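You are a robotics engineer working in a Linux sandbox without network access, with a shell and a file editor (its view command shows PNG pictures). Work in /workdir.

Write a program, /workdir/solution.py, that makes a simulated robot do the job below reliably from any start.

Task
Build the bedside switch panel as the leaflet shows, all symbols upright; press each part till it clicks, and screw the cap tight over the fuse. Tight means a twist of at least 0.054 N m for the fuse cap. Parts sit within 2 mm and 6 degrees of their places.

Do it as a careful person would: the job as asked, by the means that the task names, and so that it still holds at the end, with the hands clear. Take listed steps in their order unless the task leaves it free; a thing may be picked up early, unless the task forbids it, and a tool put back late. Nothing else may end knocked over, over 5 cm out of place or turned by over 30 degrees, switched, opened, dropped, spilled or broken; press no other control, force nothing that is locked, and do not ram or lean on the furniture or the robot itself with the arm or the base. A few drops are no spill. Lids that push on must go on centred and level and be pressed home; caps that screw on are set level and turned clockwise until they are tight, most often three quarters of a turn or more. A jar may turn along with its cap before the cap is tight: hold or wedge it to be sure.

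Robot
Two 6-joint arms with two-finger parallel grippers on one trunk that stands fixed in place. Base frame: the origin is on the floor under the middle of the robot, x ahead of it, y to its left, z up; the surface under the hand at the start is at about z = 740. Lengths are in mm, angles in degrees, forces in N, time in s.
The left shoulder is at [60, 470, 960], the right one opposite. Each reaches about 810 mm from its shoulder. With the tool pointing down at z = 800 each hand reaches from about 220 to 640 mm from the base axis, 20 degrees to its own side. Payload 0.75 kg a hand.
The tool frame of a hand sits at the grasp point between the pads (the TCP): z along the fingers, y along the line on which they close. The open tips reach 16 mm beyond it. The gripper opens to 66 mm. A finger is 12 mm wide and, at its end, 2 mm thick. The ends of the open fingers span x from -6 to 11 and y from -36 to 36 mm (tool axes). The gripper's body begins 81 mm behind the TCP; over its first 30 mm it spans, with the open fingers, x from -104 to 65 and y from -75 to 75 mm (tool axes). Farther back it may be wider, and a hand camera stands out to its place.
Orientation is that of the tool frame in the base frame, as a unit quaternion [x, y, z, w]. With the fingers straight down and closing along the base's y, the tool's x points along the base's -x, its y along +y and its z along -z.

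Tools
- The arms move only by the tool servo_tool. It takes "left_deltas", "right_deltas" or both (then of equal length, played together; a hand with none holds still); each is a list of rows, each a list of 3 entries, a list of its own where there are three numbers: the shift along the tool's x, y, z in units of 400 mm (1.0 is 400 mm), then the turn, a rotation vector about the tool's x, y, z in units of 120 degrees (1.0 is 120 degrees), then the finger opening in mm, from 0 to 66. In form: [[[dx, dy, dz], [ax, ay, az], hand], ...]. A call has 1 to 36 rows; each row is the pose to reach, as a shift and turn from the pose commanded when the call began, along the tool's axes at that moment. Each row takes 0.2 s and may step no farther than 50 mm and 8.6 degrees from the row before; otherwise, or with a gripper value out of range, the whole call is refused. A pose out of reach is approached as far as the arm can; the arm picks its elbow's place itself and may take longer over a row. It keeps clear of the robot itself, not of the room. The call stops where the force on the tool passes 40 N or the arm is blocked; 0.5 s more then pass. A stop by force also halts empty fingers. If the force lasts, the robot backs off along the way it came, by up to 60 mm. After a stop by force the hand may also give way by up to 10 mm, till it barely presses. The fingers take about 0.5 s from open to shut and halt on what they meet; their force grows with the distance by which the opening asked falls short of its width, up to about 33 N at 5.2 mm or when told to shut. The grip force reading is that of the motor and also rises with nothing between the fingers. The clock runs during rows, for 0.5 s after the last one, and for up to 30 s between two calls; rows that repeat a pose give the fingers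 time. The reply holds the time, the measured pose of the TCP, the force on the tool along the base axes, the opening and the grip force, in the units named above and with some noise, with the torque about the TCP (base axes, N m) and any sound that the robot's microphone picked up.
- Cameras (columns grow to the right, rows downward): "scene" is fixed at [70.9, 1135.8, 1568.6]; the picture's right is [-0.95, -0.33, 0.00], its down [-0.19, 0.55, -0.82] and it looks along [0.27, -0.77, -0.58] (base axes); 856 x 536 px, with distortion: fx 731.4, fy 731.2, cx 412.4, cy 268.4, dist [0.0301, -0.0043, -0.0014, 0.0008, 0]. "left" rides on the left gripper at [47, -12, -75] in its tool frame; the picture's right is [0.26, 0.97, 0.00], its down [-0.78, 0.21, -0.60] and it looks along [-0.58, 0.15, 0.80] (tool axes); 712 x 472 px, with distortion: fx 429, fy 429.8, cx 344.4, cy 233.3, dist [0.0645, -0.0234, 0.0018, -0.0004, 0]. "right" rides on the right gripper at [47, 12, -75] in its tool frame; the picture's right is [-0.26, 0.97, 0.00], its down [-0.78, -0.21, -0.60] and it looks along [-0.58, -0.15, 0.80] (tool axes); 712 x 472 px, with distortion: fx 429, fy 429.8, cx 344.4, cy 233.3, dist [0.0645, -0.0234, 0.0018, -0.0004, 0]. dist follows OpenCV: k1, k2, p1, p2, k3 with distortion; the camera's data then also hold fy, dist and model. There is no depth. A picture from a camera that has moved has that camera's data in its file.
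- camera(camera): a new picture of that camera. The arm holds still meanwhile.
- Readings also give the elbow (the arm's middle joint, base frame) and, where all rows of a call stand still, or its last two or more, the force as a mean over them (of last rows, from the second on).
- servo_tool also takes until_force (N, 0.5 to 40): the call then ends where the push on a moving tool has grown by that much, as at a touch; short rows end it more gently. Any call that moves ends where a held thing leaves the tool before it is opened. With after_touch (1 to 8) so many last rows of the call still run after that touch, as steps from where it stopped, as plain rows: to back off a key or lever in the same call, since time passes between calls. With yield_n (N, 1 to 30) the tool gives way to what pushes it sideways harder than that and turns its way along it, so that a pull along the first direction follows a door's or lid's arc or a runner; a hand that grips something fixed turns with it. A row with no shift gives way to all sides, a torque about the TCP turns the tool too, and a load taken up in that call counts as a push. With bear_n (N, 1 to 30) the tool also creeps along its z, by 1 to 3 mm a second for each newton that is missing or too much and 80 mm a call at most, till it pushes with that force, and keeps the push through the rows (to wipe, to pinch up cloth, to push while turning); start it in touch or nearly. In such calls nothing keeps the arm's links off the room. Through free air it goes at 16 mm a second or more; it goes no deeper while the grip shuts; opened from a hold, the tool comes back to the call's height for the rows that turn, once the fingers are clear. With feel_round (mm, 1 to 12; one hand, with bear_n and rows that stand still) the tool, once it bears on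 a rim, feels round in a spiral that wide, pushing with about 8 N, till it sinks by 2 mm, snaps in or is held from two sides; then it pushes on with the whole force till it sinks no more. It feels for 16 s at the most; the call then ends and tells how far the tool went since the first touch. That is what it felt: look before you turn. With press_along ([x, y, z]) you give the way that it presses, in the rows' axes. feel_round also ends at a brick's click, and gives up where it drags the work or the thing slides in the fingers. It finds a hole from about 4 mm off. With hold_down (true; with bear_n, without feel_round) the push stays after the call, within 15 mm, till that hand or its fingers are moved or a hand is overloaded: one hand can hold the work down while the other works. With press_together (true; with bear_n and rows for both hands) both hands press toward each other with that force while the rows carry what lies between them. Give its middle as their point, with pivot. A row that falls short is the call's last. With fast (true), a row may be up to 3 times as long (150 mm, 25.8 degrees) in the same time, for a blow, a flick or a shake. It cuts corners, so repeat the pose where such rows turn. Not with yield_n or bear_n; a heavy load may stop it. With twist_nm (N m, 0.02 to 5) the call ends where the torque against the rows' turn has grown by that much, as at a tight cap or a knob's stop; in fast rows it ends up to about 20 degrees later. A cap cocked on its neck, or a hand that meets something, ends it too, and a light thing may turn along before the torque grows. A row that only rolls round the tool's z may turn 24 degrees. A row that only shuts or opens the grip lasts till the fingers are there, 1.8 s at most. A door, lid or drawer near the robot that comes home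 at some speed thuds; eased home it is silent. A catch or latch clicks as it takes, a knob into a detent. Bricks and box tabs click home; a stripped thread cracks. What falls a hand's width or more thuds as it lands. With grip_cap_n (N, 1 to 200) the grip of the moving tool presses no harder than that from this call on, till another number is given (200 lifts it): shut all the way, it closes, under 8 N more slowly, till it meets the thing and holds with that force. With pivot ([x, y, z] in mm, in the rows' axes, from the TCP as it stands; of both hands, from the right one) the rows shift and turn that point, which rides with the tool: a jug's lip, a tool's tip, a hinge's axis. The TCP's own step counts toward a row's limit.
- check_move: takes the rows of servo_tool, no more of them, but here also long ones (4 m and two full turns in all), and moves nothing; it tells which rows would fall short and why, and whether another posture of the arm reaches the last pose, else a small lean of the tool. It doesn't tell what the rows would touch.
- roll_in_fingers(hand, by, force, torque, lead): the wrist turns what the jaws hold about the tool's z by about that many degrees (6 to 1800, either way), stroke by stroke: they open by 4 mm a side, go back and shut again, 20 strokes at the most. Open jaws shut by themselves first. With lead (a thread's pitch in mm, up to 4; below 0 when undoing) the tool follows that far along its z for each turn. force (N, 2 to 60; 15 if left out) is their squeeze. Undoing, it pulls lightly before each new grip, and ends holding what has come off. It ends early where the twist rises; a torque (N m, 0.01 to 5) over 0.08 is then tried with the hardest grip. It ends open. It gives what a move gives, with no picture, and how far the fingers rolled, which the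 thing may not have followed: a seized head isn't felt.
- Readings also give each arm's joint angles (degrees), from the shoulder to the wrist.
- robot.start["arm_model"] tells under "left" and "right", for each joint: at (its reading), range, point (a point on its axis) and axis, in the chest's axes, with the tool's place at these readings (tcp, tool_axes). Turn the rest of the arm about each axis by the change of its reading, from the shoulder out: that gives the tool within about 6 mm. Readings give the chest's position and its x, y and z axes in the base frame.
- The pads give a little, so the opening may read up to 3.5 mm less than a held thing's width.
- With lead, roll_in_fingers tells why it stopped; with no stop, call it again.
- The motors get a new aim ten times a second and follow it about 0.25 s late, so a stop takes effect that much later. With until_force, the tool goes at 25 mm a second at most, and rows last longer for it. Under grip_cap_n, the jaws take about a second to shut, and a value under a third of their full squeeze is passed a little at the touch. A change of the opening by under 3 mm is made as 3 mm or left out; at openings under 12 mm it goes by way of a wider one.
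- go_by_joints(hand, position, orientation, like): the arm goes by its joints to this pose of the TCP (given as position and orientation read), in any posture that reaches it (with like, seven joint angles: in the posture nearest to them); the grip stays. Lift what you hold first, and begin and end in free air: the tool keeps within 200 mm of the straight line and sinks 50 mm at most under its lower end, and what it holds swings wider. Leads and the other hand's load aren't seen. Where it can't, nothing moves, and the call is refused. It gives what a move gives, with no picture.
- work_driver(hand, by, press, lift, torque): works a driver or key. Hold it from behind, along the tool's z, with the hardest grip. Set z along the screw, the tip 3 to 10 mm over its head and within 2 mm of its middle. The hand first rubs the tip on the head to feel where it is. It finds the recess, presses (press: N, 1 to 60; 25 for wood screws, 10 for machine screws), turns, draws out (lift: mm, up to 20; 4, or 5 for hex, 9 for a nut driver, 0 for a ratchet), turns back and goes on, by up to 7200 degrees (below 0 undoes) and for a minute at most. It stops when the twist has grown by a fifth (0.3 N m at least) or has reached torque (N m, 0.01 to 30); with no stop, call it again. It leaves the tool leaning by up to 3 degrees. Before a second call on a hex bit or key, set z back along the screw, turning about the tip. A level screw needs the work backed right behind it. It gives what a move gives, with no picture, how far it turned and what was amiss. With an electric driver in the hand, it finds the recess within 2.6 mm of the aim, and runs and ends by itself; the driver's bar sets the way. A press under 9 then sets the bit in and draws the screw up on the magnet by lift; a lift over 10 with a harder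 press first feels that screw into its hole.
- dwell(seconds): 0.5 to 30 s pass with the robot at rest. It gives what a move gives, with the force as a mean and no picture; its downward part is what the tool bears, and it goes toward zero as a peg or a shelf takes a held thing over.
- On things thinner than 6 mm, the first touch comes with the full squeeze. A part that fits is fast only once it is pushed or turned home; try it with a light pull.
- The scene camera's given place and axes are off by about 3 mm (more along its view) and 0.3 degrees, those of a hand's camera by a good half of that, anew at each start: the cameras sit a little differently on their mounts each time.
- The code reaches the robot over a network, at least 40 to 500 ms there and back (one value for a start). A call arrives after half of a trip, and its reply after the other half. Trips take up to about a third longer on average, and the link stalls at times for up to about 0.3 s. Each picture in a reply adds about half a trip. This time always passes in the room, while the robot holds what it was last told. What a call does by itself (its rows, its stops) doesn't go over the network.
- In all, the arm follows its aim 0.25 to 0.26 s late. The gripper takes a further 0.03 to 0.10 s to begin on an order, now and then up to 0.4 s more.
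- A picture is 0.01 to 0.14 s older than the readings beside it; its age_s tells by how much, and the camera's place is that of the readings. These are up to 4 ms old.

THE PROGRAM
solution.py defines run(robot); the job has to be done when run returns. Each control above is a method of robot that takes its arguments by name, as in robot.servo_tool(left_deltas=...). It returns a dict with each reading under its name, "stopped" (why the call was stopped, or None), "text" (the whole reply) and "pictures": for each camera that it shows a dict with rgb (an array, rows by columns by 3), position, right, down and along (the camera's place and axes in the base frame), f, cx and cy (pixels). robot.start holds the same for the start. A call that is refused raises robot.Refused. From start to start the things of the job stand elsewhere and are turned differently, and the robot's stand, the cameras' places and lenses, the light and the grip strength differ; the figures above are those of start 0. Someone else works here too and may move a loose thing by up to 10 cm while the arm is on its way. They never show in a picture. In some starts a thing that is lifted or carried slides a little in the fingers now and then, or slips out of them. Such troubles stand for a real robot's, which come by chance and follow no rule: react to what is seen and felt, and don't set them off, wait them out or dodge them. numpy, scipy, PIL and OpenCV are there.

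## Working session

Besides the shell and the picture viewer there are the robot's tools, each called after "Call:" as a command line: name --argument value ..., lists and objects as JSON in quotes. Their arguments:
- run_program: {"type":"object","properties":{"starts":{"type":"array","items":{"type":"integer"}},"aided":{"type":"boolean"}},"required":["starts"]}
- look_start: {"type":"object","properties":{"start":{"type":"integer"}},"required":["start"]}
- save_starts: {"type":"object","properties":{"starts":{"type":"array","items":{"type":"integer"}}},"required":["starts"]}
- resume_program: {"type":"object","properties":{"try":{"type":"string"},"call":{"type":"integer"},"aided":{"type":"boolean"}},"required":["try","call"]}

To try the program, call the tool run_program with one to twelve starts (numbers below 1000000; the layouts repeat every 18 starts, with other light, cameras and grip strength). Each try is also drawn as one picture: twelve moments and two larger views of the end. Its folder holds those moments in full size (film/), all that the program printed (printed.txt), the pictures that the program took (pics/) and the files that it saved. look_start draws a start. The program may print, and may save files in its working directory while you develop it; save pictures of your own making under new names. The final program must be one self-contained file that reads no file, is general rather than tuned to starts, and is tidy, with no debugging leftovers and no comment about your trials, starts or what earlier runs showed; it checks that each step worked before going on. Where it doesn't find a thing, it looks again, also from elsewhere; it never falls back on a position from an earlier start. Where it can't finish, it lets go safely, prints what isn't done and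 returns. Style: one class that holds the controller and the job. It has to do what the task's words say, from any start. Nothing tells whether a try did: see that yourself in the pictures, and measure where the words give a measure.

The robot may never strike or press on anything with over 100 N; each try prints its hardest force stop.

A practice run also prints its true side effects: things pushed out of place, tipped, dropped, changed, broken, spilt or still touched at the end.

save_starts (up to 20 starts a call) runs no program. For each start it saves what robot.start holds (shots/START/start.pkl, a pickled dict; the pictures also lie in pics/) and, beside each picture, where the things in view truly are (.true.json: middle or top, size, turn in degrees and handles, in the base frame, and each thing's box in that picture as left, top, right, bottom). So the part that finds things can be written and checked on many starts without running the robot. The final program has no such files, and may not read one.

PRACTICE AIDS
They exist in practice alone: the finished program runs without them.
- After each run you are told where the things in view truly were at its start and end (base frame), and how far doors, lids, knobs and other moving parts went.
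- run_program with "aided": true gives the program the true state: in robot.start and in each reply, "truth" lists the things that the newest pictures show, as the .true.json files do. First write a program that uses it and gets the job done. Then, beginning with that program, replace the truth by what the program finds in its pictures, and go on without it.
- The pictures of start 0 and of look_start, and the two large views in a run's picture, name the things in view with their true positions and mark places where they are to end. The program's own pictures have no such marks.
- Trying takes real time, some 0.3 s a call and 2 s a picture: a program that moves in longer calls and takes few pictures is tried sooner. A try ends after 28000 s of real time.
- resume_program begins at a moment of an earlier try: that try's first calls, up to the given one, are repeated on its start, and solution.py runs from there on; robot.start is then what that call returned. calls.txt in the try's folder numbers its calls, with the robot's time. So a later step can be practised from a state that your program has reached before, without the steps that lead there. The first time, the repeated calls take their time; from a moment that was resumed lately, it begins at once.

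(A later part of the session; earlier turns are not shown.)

```bash
cd /workdir; cat src/l_job.py
```

```text
    # ------------------------------------------------------------ fitting the parts

    def see_panel(self, pictures, part):
        """Takes the panel's pose from pictures in which a part hides some of it. False if too little shows."""
        fit = self.fit(self.panel, pictures, NEAR, others=[part], reach=7)
        if fit.count >= 60 and fit.share < 0.5:
            self.panel.checked = False
            raise Setback('the panel is not as it was')
        self.seen = fit.pose if fit.count >= 60 else self.panel.pose
        self.panel.pose = shift(*self.seen[:2, 3], TABLE) @ turn('z', heading(self.seen))
        return fit.count >= 60

    def peek(self, hand, picture):
        """Looks at the panel from aside, past a held part that hides it in a picture, and comes back."""
        held, start = self.arms[hand].held, self.tool(hand)
        moves = np.array([shift(*move) for move in product(range(-120, 121, 60), range(-120, 121, 60), (30, 70))])
        moves = moves[np.isfinite(self.effort(hand, moves @ start))]
        shown = [len(self.seen_edges(picture, move @ self.camera(picture), self.panel, self.panel.pose,
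                                     [Record(shape=held.shape, pose=move @ held.pose)])) for move in moves]
        self.travel(hand, moves[np.argmax(np.minimum(shown, 150) - norm(moves[:, :3, 3], axis=1) / 4)] @ start)
        self.see_panel([self.snap(hand)], held)
        self.travel(hand, start)

    def choose_seat(self, hand):
        """The pose on the panel that suits the arm best for the held part; for the cap, one that leaves it a turn."""
        arm = self.arms[hand]
        seats = self.seats(arm.held, np.eye(4))
        poses = self.panel.pose @ seats @ arm.grip
        q = self.angles(hand, poses)
        way = abs(q[:, 5] - 120 * SIDE[hand]) / 50 if arm.held.kind == 'cap' else abs(q - arm.q).sum(-1) / 1000
        cost = np.nan_to_num(self.effort(hand, poses) + way, nan=np.inf, posinf=np.inf)
        if not np.isfinite(cost.min()):
            raise Setback('its seat is out of reach')
        return seats[cost.argmin()]

    def sink(self, hand, tool):
        """Lowers the held part gently to a pose, wiggling it if it catches. False if it stays above."""
        self.slide(hand, tool, step=1.5, push=0)
        for down, across in WIGGLES.get(self.arms[hand].held.kind, WIGGLES['module']):
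            above = self.miss(hand, tool)[2]
            if above > 2.7 and down > 3:
                self.wiggle(hand, tool, down, across)
            elif above > 2.7:
                self.wiggle(hand, shift(z=above - 0.5) @ tool, down, across)
                self.slide(hand, tool, step=1.5, push=0)
        return self.miss(hand, tool)[2] <= 2.7

    def enter(self, hand, seat):
        """Lowers the held part into its seat, anew if it catches. Gives the tool's pose for the seat."""
        arm = self.arms[hand]
        hover, stages, depths = STAGES.get(arm.held.kind, STAGES['module'])
        self.travel(hand, shift(z=hover) @ self.panel.pose @ seat @ arm.grip)
        inward = unit((shoulder(hand) - centre(arm.held)) * [1, 1, 0])
        for near, aside in AIMS[:None if arm.held.kind in ROUND else 8]:
            picture = self.check_hold(hand)
            if not self.see_panel([picture], arm.held):
                self.peek(hand, picture)
            tool = self.seen @ seat @ arm.grip
            aim = shift(*(near * inward + aside * np.cross(Z, inward))) @ tool
            if all(self.settle(hand, shift(z=height) @ aim, 0.6, 3, step=4) and self.miss(hand, aim)[2] < height + 3
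                   for height in stages) and all(self.sink(hand, shift(z=height) @ aim) for height in depths):
                return shift(*self.miss(hand, tool)[:2] / 2) @ tool
            self.slide(hand, shift(z=hover - self.miss(hand, aim)[2]) @ self.tool(hand), step=10)
        raise Setback('it does not go in')

    def press(self, hand, tool, limit, rise=5):
        """Presses down toward a pose, harder and harder up to a force, till something clicks. Gives the gap left."""
        arm, snaps = self.arms[hand], self.snaps
        for push in range(2, 60, rise):
            if not self.slide(hand, tool, push=-push * Z, step=4):
                return self.miss(hand, tool)[2]
            if self.snaps > snaps or not 0.4 * push - 4 < arm.force[2] < limit:
                break
        gap = self.miss(hand, tool)[2]
        self.follow(hand, [arm.q] * 4, push=-np.linspace(0.7 * push, 1, 4)[:, None] * Z)
        return gap

    def point_at(self, hand, point):
        """Brings shut fingers over a point of the panel, if need be the other hand's. Gives the hand and its pose."""
        bearings, leans = (grid.ravel() for grid in np.meshgrid(np.arange(0, 360, 15), (0, -12, 12, 25)))
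        for hand, panel in ((hand, self.seen), (self.other(hand), self.panel.pose)):
            poses = shift(z=7 * np.sin(np.radians(abs(leans)))) @ tool_at(apply(panel, point)[0], bearings, leans)
            cost = self.effort(hand, poses) + abs(self.angles(hand, poses) - self.arms[hand].q).sum(-1) / 300
            if np.isfinite(cost).any():
                tool = poses[np.nanargmin(cost + abs(leans) / 20)]
                self.travel(hand, shift(z=26) @ tool, 0)
                self.settle(hand, shift(z=14) @ tool, 1.2, 2, step=7)
                return hand, tool
        raise Setback('that is out of reach')

    def press_on(self, hand, point, limit=40, rise=5, wiggles=(4, 6, 8)):
        """Presses on a point of the panel, wiggling what stands too high there. Gives the gap left."""
        snaps, (hand, tool) = self.snaps, self.point_at(hand, point)
        self.slide(hand, tool, step=3, push=-2 * Z)
        for across in wiggles:
            if self.miss(hand, tool)[2] > 6:
                self.wiggle(hand, shift(z=5) @ tool, 5, across)
        gap = self.miss(hand, tool)[2]
        if gap <= 6 and self.snaps == snaps:
            gap = self.press(hand, tool, limit, rise)
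        self.slide(hand, shift(z=35) @ tool, step=15)
        return gap

    def press_home(self, hand, thing, tries):
        """Presses on a part that stands in its seat till something clicks. False if it stands too high for that."""
        snaps, top = self.snaps, thing.shape.corners[:, 2].max() - 1.6 * (thing.kind in ROCKERS)
        for x, rise in ((0, 5), (0, 13), (45, 13), (-45, 13), (0, 22))[:tries]:
            point = apply(thing.seat, np.array([x * (thing.kind in PLATES), 0, top]))[0]
            if self.snaps == snaps and self.press_on(hand, point, 40, rise, (4, 6, 8) * (thing.kind not in PLATES)) > 6:
                return False
        return True

    def misfit(self, plate, panel):
        """Three points on top of a plate, in the panel's frame, and how far each is from where it belongs."""
        points = prism([(0, 0), (-50, 0), (50, 0)], plate.shape.corners[:, 2].max())
        lying, seats = inv(panel) @ plate.pose, self.seats(plate, np.eye(4))
        at = apply(lying, points)
        return at, at - apply(seats[apart(seats, lying)[1].argmin()], points)

    def square_up(self, hand, plate):
        """Looks how a plate lies on the panel and drags it with the fingertips till it has sunk into its seat."""
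        plate.fallen = True
        for drags in range(7):
            pictures = self.find_aloft(plate, hand, plate.pose)
            if not pictures:
                break
            self.see_panel(pictures, plate)
            at, off = self.misfit(plate, self.seen)
            aside, sunk = norm(off[:, :2], axis=1), off[:, 2].max() < 3.5
            if sunk and aside.max() < 2 + 0.8 * drags:  # little of the base shows under a plate
                return
            if aside.max() > 15:
                break
            k = np.argmax(aside + [0.7, 0, 0])
            way = -self.seen[:3, :3] @ (off[k] * [1, 1, 0])
            finger, tool = self.point_at(hand, at[k])
            self.slide(finger, tool, step=3, push=-3 * Z)
            tool = shift(*way + 2.5 * (not sunk) * unit(way)) @ self.tool(finger)
            self.slide(finger, tool, step=0.6, push=4 * (unit(way) - Z))
            self.slide(finger, shift(z=35) @ self.tool(finger), step=15)
        raise Setback('it lies askew')

    def loose(self):
        """How many of the fitted parts have not clicked, or have sprung loose again."""
        return sum(part.fitted and part.kind not in ('fuse', 'cap') for part in self.parts) + self.pops - self.snaps

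    def secure(self):
        """Presses on the fitted parts in turn, the likeliest first, till none is loose."""
        fitted = [part for part in self.parts if part.fitted]
        for thing in fitted[-1:] + fitted[:1] + fitted[-2:0:-1]:
            above = [part for part in fitted if norm(part.seat[:2, 3] - thing.seat[:2, 3]) < 1][-1]
            if self.loose() > 0 and above.kind != 'fuse':
                self.press_home(self.nearer_hand((self.panel.pose @ thing.seat)[:3, 3]), above, 2)

    def rolls(self, hand, tool, way):
        """Poses in which the tool goes round the cap's neck as far as the wrist can; way 1 is clockwise."""
        neck = (self.panel.pose @ self.part('cap').seat)[:3, 3]
        poses = shift(*neck) @ turn('z', -way * np.arange(6, 300, 6)) @ shift(*-neck) @ tool
        return poses[np.minimum.accumulate(np.minimum(self.room(hand, poses) + 4,
                                                      150 - abs(self.angles(hand, poses)[:, 5]))
                                           + 20 * (np.arange(len(poses)) < 3)) > 0]

    def take_cap_anew(self, hand, way):
        """Lets go of the cap on its neck, turns the wrist against the way and takes the cap again."""
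        cap = self.part('cap')
        self.fingers(hand, 34)
        for stage in ('turn', 'centre'):
            self.see_panel([self.snap(hand)], cap)
            tool = tool_at((self.seen @ cap.seat)[:3, 3] + 8 * Z, heading(self.tool(hand)))
            cap.pose = self.panel.pose @ cap.seat
            self.settle(hand, tool, 0.6, 3, step=5)
            if stage == 'turn':
                self.follow(hand, self.angles(hand, np.vstack([tool[None], self.rolls(hand, tool, -way)])))
        if self.fingers(hand, 0) < 10:
            cap.fallen, cap.checked = True, False
            self.release(hand, 66)
            raise Setback('it is not on its neck')
        return tool

    def turn_cap(self, hand, tool, way, most):
        """Turns the cap on its neck by so many degrees, or till it stands firm against two grips running.
        Gives the angle."""
        arm, twists, firm = self.arms[hand], [], 0
        for _ in range(12):
            poses, width, begun = self.rolls(hand, tool, way), arm.width, len(twists)
            for k in range(0, len(poses) - 1, 2):
                pair = shift(z=-way * k / 40) @ poses[k:k + 2]
                free = self.follow(hand, self.angles(hand, pair), push=-3 * Z) and arm.width > width - 1.5
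                twists.append(way * arm.twist)
                if not free or len(twists) > max(8, begun + 2) and np.mean(twists[-3:]) > np.median(twists) + 0.06:
                    firm += 1
                    break
                if 12 * len(twists) > most:
                    return most
            else:
                firm = 0
            if firm == 2:
                break
            tool = self.take_cap_anew(hand, way)
        return 12 * len(twists)

    def screw(self, hand, tool):
        """Screws the cap, which stands on its neck, tight, and feels whether it has come down."""
        arm = self.arms[hand]
        cap, arm.held = arm.held, None
        angle = self.turn_cap(hand, shift(z=3.8) @ tool, 1, 1500)
        self.release(hand, 30)
        cap.pose = self.panel.pose @ cap.seat
        if abs(self.press_on(hand, apply(cap.seat, 19 * Z)[0], 5)) > 2.2:
            self.slide(hand, shift(z=-45) @ self.tool(hand), 34, step=6)
            self.turn_cap(hand, self.take_cap_anew(hand, -1), -1, angle % 1500 + 30)
            arm.held, arm.hold, arm.grip = cap, arm.width, inv(shift(z=4) @ cap.pose) @ self.tool(hand)
            raise Setback('it does not take the thread')

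    def check_fuse(self, hand):
        """Looks whether the fuse stands in its holder: it is light and grey, its holder yellow and the hole dark."""
        fuse = self.part('fuse')
        fuse.pose = self.panel.pose @ fuse.seat
        for view in ((0, -15), (-30, 10), (30, 20)):
            for picture in self.views(hand, centre(fuse), 150, [view]):
                self.see_panel([picture], fuse)
                pixels = project(picture, self.camera(picture), apply(self.seen @ fuse.seat, prism(circle(1), 20, 25)))
                tone = sample(np.float32(picture.tone), pixels[None])[0]
                if ((tone[:, 1] > -0.25) & (tone[:, 2] > -0.6)).mean() > 0.25:
                    return
        fuse.fallen, fuse.checked = True, False
        raise Setback('it is not in its holder')

    def insert(self, thing, hand):
        """Fits the held part."""
        arm, snaps = self.arms[hand], self.snaps
        tool = self.enter(hand, self.choose_seat(hand))
        if thing.kind == 'cap':
            self.screw(hand, tool)
        else:
            if self.snaps == snaps and thing.kind not in ('cover', 'fuse') and norm(arm.grip[:2, 3]) < 50:
                self.press(hand, tool, 22)
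            self.release(hand, arm.width + 9)
        if thing.kind == 'fuse':
            self.check_fuse(hand)
        if self.snaps == snaps and thing.kind not in ('fuse', 'cap'):
            self.finish(thing, hand)
        self.count_in(thing, True)

    def finish(self, thing, hand):
        """Presses home a part that lies at its seat."""
        if thing.kind in PLATES:
            self.square_up(hand, thing)
        self.count_in(thing, True)
        if not self.press_home(hand, thing, 5):
            self.count_in(thing, False)
            raise Setback('it does not go down')

    def count_in(self, thing, fitted):
        """Counts a part that is at its seat as one with the panel, or as loose."""
        thing.pose, thing.fitted, thing.fallen, thing.checked = self.panel.pose @ thing.seat, fitted, not fitted, False
        added = [(colour, apply(part.seat, solid))
                 for part in self.parts if part.fitted for colour, solid in part.shape.solids]
        self.panel.shape = make_shape(*SHAPES['base'].solids, *added, step=4)

    def install(self, thing):
        """Takes a part from where it lies to its seat, changing the grip on the table as often as need be."""
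        if thing.fitted:
            return
        if not self.moored:
            self.bring_base()
        for other in self.parts:
            lost = other.pose is None or other.fallen and not other.checked
            if lost and (other is thing or thing.kind in PLATES and not other.fitted):
                self.relocate(other)
        if thing.kind in PLATES and norm(self.misfit(thing, self.panel.pose)[1][:, :2], axis=1).max() < 12:
            return self.finish(thing, self.nearer_hand(centre(thing)))
        self.unload(thing)
        for _ in range(5):
            plan = self.take(thing, lambda: self.plan(thing))
            if plan.spot is None:
                return self.insert(thing, plan.hand)
            self.put(plan.hand, plan.spot)
        raise Setback('no grip leads to its seat')

    # ------------------------------------------------------------ the job

    def prepare(self):
        """Surveys the table, calibrates both arms on the big parts and finds the small ones."""
        big = [self.panel, self.part('frame'), self.part('cover')]
        pictures = self.survey('right') + self.survey('left')
        for thing in big:
            found = self.search(thing, pictures, (380, 700, -560, 560))
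            if not found:
                raise Setback(f'the {thing.kind} is not to be seen')
            thing.pose = found[0][1]
        self.calibrate_by(pictures, big, rough=True)
        for hand, plate in (('left', big[1]), ('right', big[2])):
            pictures += self.views(hand, centre(plate), 235, ((-75, -10), (-25, 15), (25, -30), (75, -10)))
            pictures += self.views(hand, centre(self.panel), 270, ((0, -10),))
        for _ in range(2):
            good, share = self.calibrate_by(pictures, big)
        if share < 0.75 or min(sum(sighting.hand == hand for sighting in good) for hand in SIDE) < 6:
            raise Setback('the pictures do not agree')
        self.brim = self.find_brim(pictures)
        self.find(self.part('fuse'), pictures, AREA)
        self.share_out(pictures)
        for thing, picture in product(self.parts, pictures):
            if thing.kind in WIDE and thing.pose is not None and not thing.known:
                self.read_face(thing, picture)
        for thing in self.parts:
            thing.known = thing.checked = False
        for thing in big:
            thing.checked = True
        self.carve(pictures)
        for kind in ('knob', 'cap'):
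            self.track_down(self.part(kind), pictures, AREA)
        self.carve(pictures)
        self.keep(good)

    def attempt(self, what, step, *arguments, tries=7):
        """Does a step, starting it again after a setback. False if it never worked."""
        for self.setbacks in range(tries):
            try:
                self.recover()
                step(*arguments)
                return True
            except Exception as setback:
                self.report(what, setback)
        return False

    @staticmethod
    def report(what, setback):
        print(f'{what}: {setback}')

    def recover(self):
        """Makes sure of the panel's place and empties the hands."""
        if self.moored and not self.panel.checked:
            self.relocate(self.panel)
            self.moored = self.part('frame').fitted  # a bare base is pulled back
        for hand, arm in self.arms.items():
            if arm.held:
                self.put_away(hand)
        thing, self.blocked = self.blocked, None
        if thing and thing.pose is not None:
            self.make_room(thing)

    def retire(self):
        for hand in SIDE:
            self.park(hand)

    def run(self):
        ready = bool(self.sightings) or self.attempt('survey', self.prepare, tries=3)
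        ready = ready and (self.moored or self.attempt('base', self.bring_base, tries=12))
        for thing in self.parts:
            loose = self.loose()
            ready = ready and (thing.fitted or self.attempt(thing.kind, self.install, thing))
            if self.loose() > max(loose, 0):
                self.attempt('pressing what is loose', self.secure, tries=2)
        self.attempt('clearing the hands', self.retire, tries=3)
        left = [thing.kind for thing in self.parts if not thing.fitted]
        if left:
            print('Not fitted: ' + ', '.join(left))
        if self.loose() > 0:
            print('A part has not clicked home.')
        elif not left:
            print('The panel is built.')


def run(robot):
    PanelBuilder(robot).run()
```

```bash
cd /workdir; cat src/k_handle.py
```

```text
    # ------------------------------------------------------------ handling

    def observe(self, thing, pictures):
        """Updates a thing's pose from pictures taken near it. False if it isn't there."""
        if thing.kind == 'fuse' and not thing.fallen:
            return self.observe(self.block, pictures) and self.find_fuse(pictures)
        fit = self.fit_near(thing, pictures, thing.pose)
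        enough = 0.68 if thing.shape.radius > 50 else 1 if not thing.checked else 0.52 if thing.kind in ROUND else 0.6
        share = fit.share * (fit.count > 20)
        if share > enough:
            thing.pose = fit.pose
        elif thing.shape.radius > 50 and len(pictures) < 2:  # too little of it shows to tell where it has gone
            return False
        else:
            found = self.find(thing, pictures, square(centre(thing), 20 + thing.shape.radius / 5), thing.fallen)
            rival = self.fit_near(thing, pictures, thing.pose).share + 0.15 if found else 0
            if thing.kind in MODULES and share > max(0.62, rival):
                thing.pose = fit.pose  # a module all right, but of another colour or in a glare
            elif not found:
                return False
        self.clutter[spread(stamp([thing]), 12) > 0] = 0
        thing.checked = True
        for picture in reversed(pictures):
            if thing.kind not in MARKS or self.read_face(thing, picture):
                break
        return True

    def nearer_hand(self, point):
        return min(SIDE, key=lambda hand: norm(point - shoulder(hand)) + 300 * bool(self.arms[hand].held))

    def inspect(self, thing, hand=None, turns=((-35, -10), (35, -20))):
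        """Looks at a thing from near by."""
        pictures = self.views(hand or self.nearer_hand(centre(thing)), centre(thing), 150 + thing.shape.radius, turns)
        return bool(pictures) and self.observe(thing, pictures)

    def track_down(self, thing, pictures, region):
        """Looks from near by at the places that pictures suggest for a thing. False if it is at none of them."""
        if thing.kind == 'fuse' and not thing.fallen:
            return self.find(thing, pictures, region) and self.inspect(thing)
        tried = []
        for _, pose in self.trials(thing, pictures, region, thing.fallen, 0.5):
            if len(tried) < 4 and all(apart(pose, other)[0] > 25 for other in tried):
                tried.append(pose)
                thing.pose, thing.known, thing.checked = pose, False, False
                if self.inspect(thing) and thing.pose is not None:
                    return True
        thing.pose = None
        return False

    def find_aloft(self, thing, hand, guess):
        """Looks for a part that lies loose on the panel, first at a guessed pose. Gives pictures that show it."""
        pictures = self.views(hand, centre(self.panel) + 25 * Z, 260, ((-50, -10), (50, -10), (0, 0)))
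        for stage in ('guess', 'search') if pictures else ():
            poses = [guess]
            if stage == 'search':
                region = square(centre(self.panel), 100 + thing.shape.radius / 2)
                poses = [pose for _, pose in self.search(thing, pictures, region, odd=True, aloft=True)[:12]]
            fits = [self.fit(thing, pictures, FREE, pose, [self.panel], reach=10) for pose in poses]
            fits = [self.fit(thing, pictures, FREE, fit.pose, [self.panel]) for fit in fits]
            for fit in sorted(fits, key=lambda fit: -fit.share):
                twin = thing.kind not in PLATES and overlap(Record(shape=thing.shape, pose=fit.pose), self.panel)
                if fit.count > 60 and fit.share > 0.6 and not twin:
                    thing.pose, thing.checked, thing.known = fit.pose, True, False
                    return pictures
        return []

    def relocate(self, thing):
        """Looks for a thing round where it last was, on the panel if it has fallen, then all over the table."""
        last, thing.pose, thing.checked = thing.pose, None, False
        if last is not None:
            point = np.r_[last[:2, 3], TABLE + 15]
            pictures = self.views(self.nearer_hand(point), point, 300, ((-45, -15), (0, -25), (45, -15)))
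            if self.track_down(thing, pictures, square(point, 150)):
                return
        if thing.fallen and self.find_aloft(thing, self.nearer_hand(centre(self.panel)), self.panel.pose @ thing.seat):
            return
        for skew in (25, -25):
            pictures = self.survey('left', skew) + self.survey('right', skew)
            if thing.kind in MODULES:
                self.share_out(pictures)
            if thing.pose is not None and self.inspect(thing) and thing.pose is not None \
                    or self.track_down(thing, pictures, AREA):
                return
        thing.pose = None
        raise Setback('it is nowhere to be seen')

    def take_stock(self, pictures):
        """Finds all the things anew in pictures of the whole table."""
        for thing in self.things:
            if thing.kind in SMALL:
                thing.pose, thing.known, thing.checked = None, False, False
        for thing in (self.panel, self.part('frame'), self.part('cover')):
            if not self.observe(thing, pictures):
                self.relocate(thing)
        self.find(self.part('fuse'), pictures, AREA)
        self.share_out(pictures)
        for kind in ('knob', 'cap'):
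            self.find(self.part(kind), pictures, AREA)
        self.carve(pictures)

    def peer(self, thing, hand, tool):
        """Takes the hand to where it sees what it is about to grip."""
        target = tool[:3, 3] + 12 * tool[:3, 2]
        poses = np.array([shift(*target) @ shift(*-tool[:3, 3]) @ tool @ shift(x=back, z=-away)
                          for away in (72, 90, 110, 135) for back in (12, -5)])
        fine = np.isfinite(self.effort(hand, poses, 66, self.terrain(), 8))
        self.travel(hand, poses[fine.argmax()] if fine.any() else shift(z=55) @ tool, 66)
        return self.snap(hand)

    def take(self, thing, choose):
        """Grips a thing as a plan has it, after a last look. Gives the plan."""
        plan, confirmed = choose(), False
        for _ in range(6):
            hand, tool, last = plan.hand, thing.pose @ plan.grip, centre(thing)
            if not self.observe(thing, [self.peer(thing, hand, tool)]) and not confirmed:
                self.relocate(thing)
                plan, confirmed = choose(), norm(centre(thing) - last) < 6
                continue
            if thing.pose is None:
                self.relocate(thing)
            if any(np.greater(apart(tool, thing.pose @ plan.grip), (5, 4))):
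                plan = choose()
            if thing.kind in MARKS and not thing.known and (plan.spot is None or thing.kind in ROUND):
                self.inspect(thing, hand, [(angle + self.random.uniform(-15, 15), 15) for angle in (-60, 0, 60)])
                if thing.pose is None:
                    self.relocate(thing)
                plan = choose()
                continue
            distance, angle = apart(tool, thing.pose @ plan.grip)
            if plan.hand == hand and distance < 25 and angle < 32:
                break
        else:
            raise Setback('it could not be made out')
        arm, landed = self.arms[hand], True
        for aside in (0, -3, 3)[:3 if thing.kind in PLATES else 1]:  # a finger may land on a thin bar
            tool = thing.pose @ plan.grip @ shift(x=aside)
            if landed:
                self.settle(hand, shift(z=14) @ tool @ shift(z=-14), 1.2, 3, opening=min(plan.width + 15, 66))
                landed = not self.settle(hand, tool, 1.0, 3, step=6)
        if not landed and abs(self.fingers(hand, 0) - plan.width + 1) < 3.5:
            arm.held, arm.hold, arm.grip = thing, arm.width, inv(thing.pose) @ self.tool(hand)
            arm.grip = arm.grip @ shift(y=(inv(arm.grip) @ plan.grip)[1, 3])
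            return plan
        self.release(hand, plan.width + 15)
        thing.checked = False
        raise Setback('the fingers missed it')

    def release(self, hand, opening=None, lift=45):
        """Opens the fingers and lifts the hand."""
        arm = self.arms[hand]
        arm.held = None
        self.fingers(hand, min(66, arm.width + 12 if opening is None else opening))
        self.slide(hand, shift(z=lift) @ self.tool(hand), step=15)

    def bands(self, pose, picture):
        """From 0 to 2: how well the fuse's look speaks for a pose. Its body and its top are lighter than its caps."""
        camera = self.camera(picture)
        side = 2.5 * unit((inv(pose) @ camera)[:3, 3] * [1, 1, 0])
        points = np.array([side + 3.5 * Z, side + 6.5 * Z, side + 23 * Z, 25 * Z])
        pixels = project(picture, camera, apply(pose, points))
        foot, body, head, top = np.log(sample(blur(picture.rgb[..., 2], 1.5), pixels[None])[0] + 6)
        return np.clip((body - foot) / 0.3, 0, 1) + np.clip((top - head) / 0.6, 0, 1)

    def check_hold(self, hand):
        """Looks how the held part sits in the fingers. Gives the picture."""
        arm, picture = self.arms[hand], self.snap(hand)
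        thing, pads = arm.held, arm.grip @ shift(z=12)

        def slipped(freedom, reach, *slips):
            poses = [thing.pose @ pads @ shift(x, 0, z) @ turn('y', tilt) @ inv(pads) for x, z, tilt in product(*slips)]
            return [self.fit(thing, [picture], freedom, pose, reach=reach, joint=pads) for pose in poses]

        def merit(fit):
            distance, angle = apart(fit.pose @ pads, thing.pose @ pads)
            return fit.share + 0.3 * self.bands(fit.pose, picture) - distance ** 2 / 200 - angle / 500

        if thing.kind == 'fuse':
            top = project(picture, self.camera(picture), apply(thing.pose, 25 * Z))[0]
            cv2.circle(picture.mask, tuple(np.int32(top)), 22, 1, -1)  # it shows between the fingers
            fit = max(slipped(PINCHED, 3.5, np.arange(-3, 4, 1.5), [0], range(-24, 25, 6)), key=merit)
        else:
            fits = slipped(HELD, 7, [0], [0], [0])
            if fits[0].share < 0.6:
                fits += slipped(HELD, 5, (-4, 0, 4), (0, 4), range(-24, 25, 12))
            fit = max(fits, key=lambda fit: fit.share)
        if fit.share > 0.45 and fit.count > 20:
            thing.pose, arm.grip = fit.pose, inv(fit.pose) @ self.tool(hand)
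        return picture

    def put(self, hand, pose):
        """Sets the held part down at a pose on the table."""
        arm = self.arms[hand]
        thing = arm.held
        self.travel(hand, shift(z=22) @ pose @ arm.grip)
        self.check_hold(hand)
        tool = pose @ arm.grip
        tool[2, 3] += max(0, 0.5 - lowest(tool, finger_points(arm.width), stamp([])))
        self.settle(hand, shift(z=6) @ tool, 1.5, 2, step=10)
        self.slide(hand, tool, step=3)
        thing.pose = shift(*(self.tool(hand) - tool)[:2, 3]) @ pose
        self.release(hand)

    def put_away(self, hand):
        """Sets the held part down wherever that can be done with the grip that it has."""
        arm = self.arms[hand]
        terrain = self.terrain(arm.held)
        poses, drawback = self.places(arm.held, terrain)
        ways = Record(poses=arm.grip[None], widths=np.array([arm.width]))
        cost = self.grip_efforts(arm.held, ways, poses, terrain)[list(SIDE).index(hand), :, 0] + drawback
        below = shift(z=-lowest(arm.held.pose, foot_points(arm.held.shape), terrain.heights)) @ arm.held.pose
        self.put(hand, poses[cost.argmin()] if np.isfinite(cost).any() else below)

    def set_aside(self, thing, spared):
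        """Puts a part elsewhere on the table, away from where a thing is and the panel is to be."""
        room = [Record(shape=HALO, pose=shift(*centre(spared)[:2], TABLE))]
        room += [] if self.berth is None else [Record(shape=BULK, pose=self.berth)]
        self.unload(thing)
        plan = self.take(thing, lambda: self.plan(thing, room))
        self.put(plan.hand, plan.spot)

    def unload(self, thing):
        """Sets aside what lies on a plate or in its windows."""
        for other in self.others(thing) if thing.kind in PLATES else []:
            if other.kind in SMALL + ROUND and inside(centre(other), thing, 5) and self.accessible(other):
                self.set_aside(other, thing)

    def make_room(self, thing):
        """Looks more closely round a part for which no grip is free, and if need be sets a neighbour aside."""
        pictures = self.views(self.nearer_hand(centre(thing)), centre(thing), 220, ((-60, -10), (0, 10), (60, -10)))
        if not pictures or not self.observe(thing, pictures):
            self.relocate(thing)
        self.carve(pictures, [thing])
        neighbour = self.hindrance(thing)
        if neighbour:
            self.set_aside(neighbour, thing)

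    def plan_drag(self):
        """The grip on a wall of the base from which a straight pull, which lets it swing, ends nearest to its berth.
        If a plate is in the way, the pull only brings it out toward the robot."""
        ways, terrain = grips('base'), self.terrain(self.panel)
        holds, partial = np.tile(ways.poses, (2, 1, 1)), np.repeat([False, True], len(ways.poses))
        points = holds[:, :3, 3] * [1, 1, 0]
        way = [np.tile(self.panel.pose, (len(points), 1, 1))]
        pull = (apply(self.berth, points) - apply(self.panel.pose, points)) / 24
        pull[partial, 1] = 0
        for _ in range(24):
            lever = np.einsum('nij,nj->ni', way[-1][:, :3, :3], points)
            swing = np.degrees(np.cross(lever, pull)[:, 2] / (BASE_SWING ** 2 + norm(lever, axis=1) ** 2))
            way.append(shift(*pull.T) @ way[-1] @ shift(*points.T) @ turn('z', swing) @ shift(*-points.T))
        way = np.array(way)
        tools = way @ holds
        cost = apart(way[-1], self.berth)[1] / 5 + partial * np.where(24 * pull[:, 0] < -60, 12, 999)
        cost += 0.1 * self.crossings(way[::4], terrain.heights > 0).sum(0)
        cost += 0.3 * (self.crossings(way[2::2], self.floors()) - 3).clip(0).sum(0)
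        cost = cost + [self.effort(hand, tools[::12], 19, terrain).sum(0) for hand in SIDE] - self.poised(tools[0])
        side, index = np.unravel_index(cost.argmin(), cost.shape)
        if not np.isfinite(cost.min()):
            raise Setback('no hand reaches the base')
        return Record(hand=list(SIDE)[side], grip=holds[index], width=4, spot=way[1:, index])

    def in_lane(self, plan):
        """Marks the lane of a pull and gives the small parts in it."""
        poses = *plan.spot[::2], *line(plan.spot[-1], self.berth, 15, 5)
        lane = spread(stamp([Record(shape=self.panel.shape, pose=pose) for pose in poses]), 12) > 0
        self.lane |= lane
        return [thing for thing in self.others(None) if thing.kind in SMALL and lane[stamp([thing]) > 0].any()]

    def clear_lane(self):
        """Sets aside the small parts that the base would run into or put out of reach."""
        bulk, doubts = [Record(shape=BULK, pose=self.berth)], 2
        for _ in 2 * self.parts:
            plan = self.plan_drag()
            due = self.in_lane(plan)
            due += [thing for thing in self.others(None) if thing.kind in SMALL and not self.accessible(thing, bulk)]
            due.sort(key=lambda thing: -abs(centre(thing)[1]))
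            moves = [(thing, self.panel) for thing in due if self.accessible(thing)] \
                or [(other, thing) for thing in due if self.setbacks < 6 and (other := self.hindrance(thing))]
            if moves:
                self.set_aside(*moves[0])
            elif doubts and self.strays(plan.hand):
                doubts -= 1
                self.take_stock(self.survey(plan.hand) + self.survey(self.other(plan.hand)))
            else:
                break

    def plan_free_drag(self):
        """A pull with nothing in its lane; only in the end one that nudges a part which cannot be taken."""
        plan = self.plan_drag()
        for thing in self.in_lane(plan):
            self.blocked = None if self.accessible(thing) else thing
            if self.setbacks < 4 or not self.blocked:
                raise Setback(f'the {thing.kind} lies in its way')
        self.blocked = None
        return plan

    def bring_base(self):
        """Pulls the base to where both hands can work on it."""
        for thing in (self.panel, *self.parts):
            if thing.pose is None:
                self.relocate(thing)
        hand = 'right'
        for _ in range(7):
            self.berth, self.lane[:] = self.choose_berth(), False
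            if np.subtract(*self.berth_efforts(np.array([self.panel.pose, self.berth]))) < 1.5:
                break
            self.clear_lane()
            plan = self.take(self.panel, self.plan_free_drag)
            hand, grip = plan.hand, self.arms[plan.hand].grip
            self.follow(hand, self.angles(hand, plan.spot @ grip))
            self.settle(hand, plan.spot[-1] @ grip, 3, 2)
            self.panel.pose, self.panel.checked = plan.spot[-1], False
            self.release(hand)
            if not self.inspect(self.panel, hand):
                self.relocate(self.panel)
        else:
            raise Setback('it does not come to its place')
        pictures = [picture for hand in (hand, self.other(hand)) for distance, angle, lean in PANEL_VIEWS
                    for picture in self.views(hand, centre(self.panel), distance, [(angle, lean)])]
        good, share = self.calibrate_by(pictures, [self.panel])
        if share < 0.6:
            raise Setback('the pictures of it do not agree')
        self.keep(good)
        self.berth, self.moored, self.lane[:] = None, True, False
```

```bash
cd /workdir; cat src/j_plan.py
```

```text
    # ------------------------------------------------------------ planning

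    def seats(self, thing, panel):
        """The poses in which a part sits right on the panel."""
        spins = {'cover': (0, 180)}.get(thing.kind, range(0, 360, 15) if thing.kind in ROUND else (0,))
        return panel[..., None, :, :] @ thing.seat @ turn('z', np.array(spins))

    def fitting_efforts(self, thing, ways, panel):
        """The effort of fitting a part, for each hand and grip."""
        poses = self.seats(thing, panel)[..., None, :, :] @ ways.poses[ways.fits]
        efforts = np.full((2, *panel.shape[:-2], len(ways.fits)), np.inf)
        efforts[..., ways.fits] = [2 * self.effort(hand, poses).min(-2) for hand in SIDE]
        return efforts + ways.hidden

    def grip_efforts(self, thing, ways, poses, terrain):
        """The effort of taking or leaving a thing at each pose, for each hand and grip."""
        tools = poses[:, None] @ ways.poses
        level = abs(tools[..., 2, 1]) < 0.2
        openings = np.broadcast_to(np.minimum(ways.widths + 15, 66), level.shape)
        efforts = np.full((2, *level.shape), np.inf)
        efforts[:, level] = [1 + self.effort(hand, tools[level], openings[level], terrain) for hand in SIDE]
        return efforts + norm(ways.poses[:, :2, 3], axis=-1) / 40 * (thing.kind in PLATES)

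    def accessible(self, thing, among=None):
        """Whether some grip on a part is free, with all other things about or just these."""
        terrain = self.terrain(thing, among)
        return np.isfinite(self.grip_efforts(thing, grips(thing.kind), facing_up(thing)[None], terrain)).any()

    def fixtures(self):
        """The things that are never set aside."""
        return [thing for thing in self.others(None) if thing.kind not in SMALL + PLATES]

    def hindrance(self, thing):
        """A part that keeps the fingers from another and can itself be taken, if there is one."""
        among = self.fixtures()
        near = [other for other in self.others(thing) if other.kind in SMALL + PLATES]
        near.sort(key=lambda other: (other.kind in SMALL, -norm(centre(other) - centre(thing))))
        for other in near if self.accessible(thing, [t for t in among if t is not thing]) else []:
            if self.accessible(thing, [t for t in (*among, other) if t is not thing]):
                among.append(other)
            elif self.accessible(other):
                return other
        return None

    def poised(self, tools):
        """What speaks for each hand and grip because the hand already hovers over it."""
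        gaps = [apart(self.tool(hand), tools) for hand in SIDE]
        return np.array([0.4 * (distance < 150) * (angle < 25) for distance, angle in gaps])

    def places(self, thing, terrain):
        """Poses in which a thing can be put down on the mat, and what speaks against each."""
        blocked = (terrain.heights > 0) | ~self.mat | self.lane
        gaps = ndimage.distance_transform_edt(~blocked) * 2.5
        spots = np.array(list(product(np.arange(280, 660, 15), np.arange(-590, 600, 15), [TABLE])))
        spots = spots[gaps[cells(spots)] > np.ptp(thing.shape.corners, axis=0)[:2].min() / 2 + 12]
        goal = (self.panel.pose if self.berth is None else self.berth)[:3, 3]
        detour = (norm(spots - centre(thing), axis=1) + 0.5 * norm(spots - goal, axis=1)) / 600
        detour += 0.6 * np.exp(-(gaps[cells(spots)] - thing.shape.radius).clip(0) / 15)
        chosen = []
        for index in np.argsort(detour):
            if len(chosen) < 50 and all(norm(spots[index] - spots[k]) > 14 + len(chosen) for k in chosen):
                chosen.append(index)
        tilts = [0] + {'knob': [-90, 90], 'cap': [-90, 90]}.get(thing.kind, [-86, 86] * (thing.kind in MODULES))
        turns = np.array([turn('z', yaw) @ resting(thing.shape, turn('y', tilt))
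                          for yaw in range(0, 360, 20) for tilt in tilts])
        poses = (shift(*spots[chosen].T)[:, None] @ turns).reshape(-1, 4, 4)
        free = gaps[cells(apply(poses, foot_points(thing.shape)))].min(-1) > 10
        rolls = (abs(poses[:, 2, 2]) < 0.5) * (1.0 if thing.kind in ROUND else 0.1)
        return poses[free], (np.repeat(detour[chosen], len(turns)) + rolls)[free]

    def plan(self, thing, aside=()):
        """The next grip on a part, and where to put it down with it (None: it can be fitted with that grip).
        aside: room that the part has to make, as things."""
        ways, terrain, thing.pose = grips(thing.kind), self.terrain(thing), facing_up(thing)
        taking = self.grip_efforts(thing, ways, thing.pose[None], terrain)[:, 0] - self.poised(thing.pose @ ways.poses)
        taking += np.random.default_rng(self.setbacks).uniform(0, 0.4 * self.setbacks, taking.shape)
        holding = self.fitting_efforts(thing, ways, self.panel.pose if self.berth is None else self.berth)
        total, spot = taking + holding, None
        if aside or total.min() > 3.2:
            terrain = self.terrain(among=[*self.others(thing), *aside])
            poses, drawback = self.places(thing, terrain)
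            efforts = np.concatenate([self.grip_efforts(thing, ways, some, terrain)
                                      for some in np.array_split(poses, 12)], 1)
            for _ in range(3):
                onward = efforts + (drawback + (efforts + holding[:, None]).min((0, 2)).clip(max=30))[:, None]
                holding = np.minimum(holding, onward.min(1, initial=np.inf))
            if len(poses) and (aside or (taking + onward.min(1)).min() < total.min()):
                total, spot = taking + onward.min(1), poses[onward.argmin(1)]
        if not np.isfinite(total.min()) or aside and spot is None:
            self.blocked = thing
            raise Setback('there is no way to take it')
        side, way = np.unravel_index(total.argmin(), total.shape)
        return Record(hand=list(SIDE)[side], grip=ways.poses[way], width=ways.widths[way],
                      spot=None if spot is None else spot[side, way])

    def crossings(self, poses, blocked):
        """How many points round the foot of the base lie on the blocked part of a map, at each pose."""
        foot = self.panel.shape.points[self.panel.shape.points[:, 2] < 1] * [1.08, 1.1, 1]
        return blocked[cells(apply(poses, foot))].sum(-1)

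    def floors(self):
        """Map of the loose plates and the fuse's block."""
        return stamp([thing for thing in self.others(None) if thing.kind in FLOORS]) > 0

    def berth_efforts(self, berths):
        """The effort of fitting all parts with the base at each of these poses."""
        cost = np.zeros(len(berths))
        for thing in [thing for thing in self.parts if not thing.fitted]:
            ways = grips(thing.kind)
            ways.fits &= thing.kind not in ROUND or abs(ways.poses[:, 1, 1] - 1) < 1e-6
            ways.fits &= norm(ways.poses[:, :2, 3], axis=-1) < 50
            efforts = self.fitting_efforts(thing, ways, berths).min(-1)
            right = int(thing.kind == 'fuse' or thing.pose is not None and thing.pose[1, 3] < 0)
            cost += np.minimum(efforts[right], efforts[1 - right] + (30 if thing.kind in ('fuse', *PLATES) else 2.5))
        return cost

    def choose_berth(self):
        """A place for the base at which both arms reach all seats, with little in the way."""
        turned = wrap(-90 - heading(self.panel.pose)) * np.array([0, 0.5, 1])
        berths = np.array([shift(x, y, TABLE) @ turn('z', heading(self.panel.pose) + angle)
                           for x, y, angle in product(range(350, 460, 15), range(-60, 140, 15), turned)])
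        distance, angle = apart(self.panel.pose, berths)
        cost = self.berth_efforts(berths) + distance / 150 + angle / 40
        fixed = (self.clutter > 8) | ~self.mat | self.floors()
        small = [thing for thing in self.others(None) if thing.kind in SMALL]
        places = np.array([centre(thing) for thing in small]).reshape(-1, 3)
        bother = np.array([0.7 if self.accessible(thing, self.fixtures()) else 8.0 for thing in small])
        for index in np.nonzero(np.isfinite(cost))[0]:
            way = np.array([between(self.panel.pose, berths[index], share) for share in np.linspace(0.2, 1, 5)])
            swept = (abs(apply(inv(way), places)[..., :2]) < (140, 118)).all(-1).any(0)
            cost[index] += 0.7 * self.crossings(way, fixed).sum() + bother[swept].sum()
        return berths[cost.argmin()]
```

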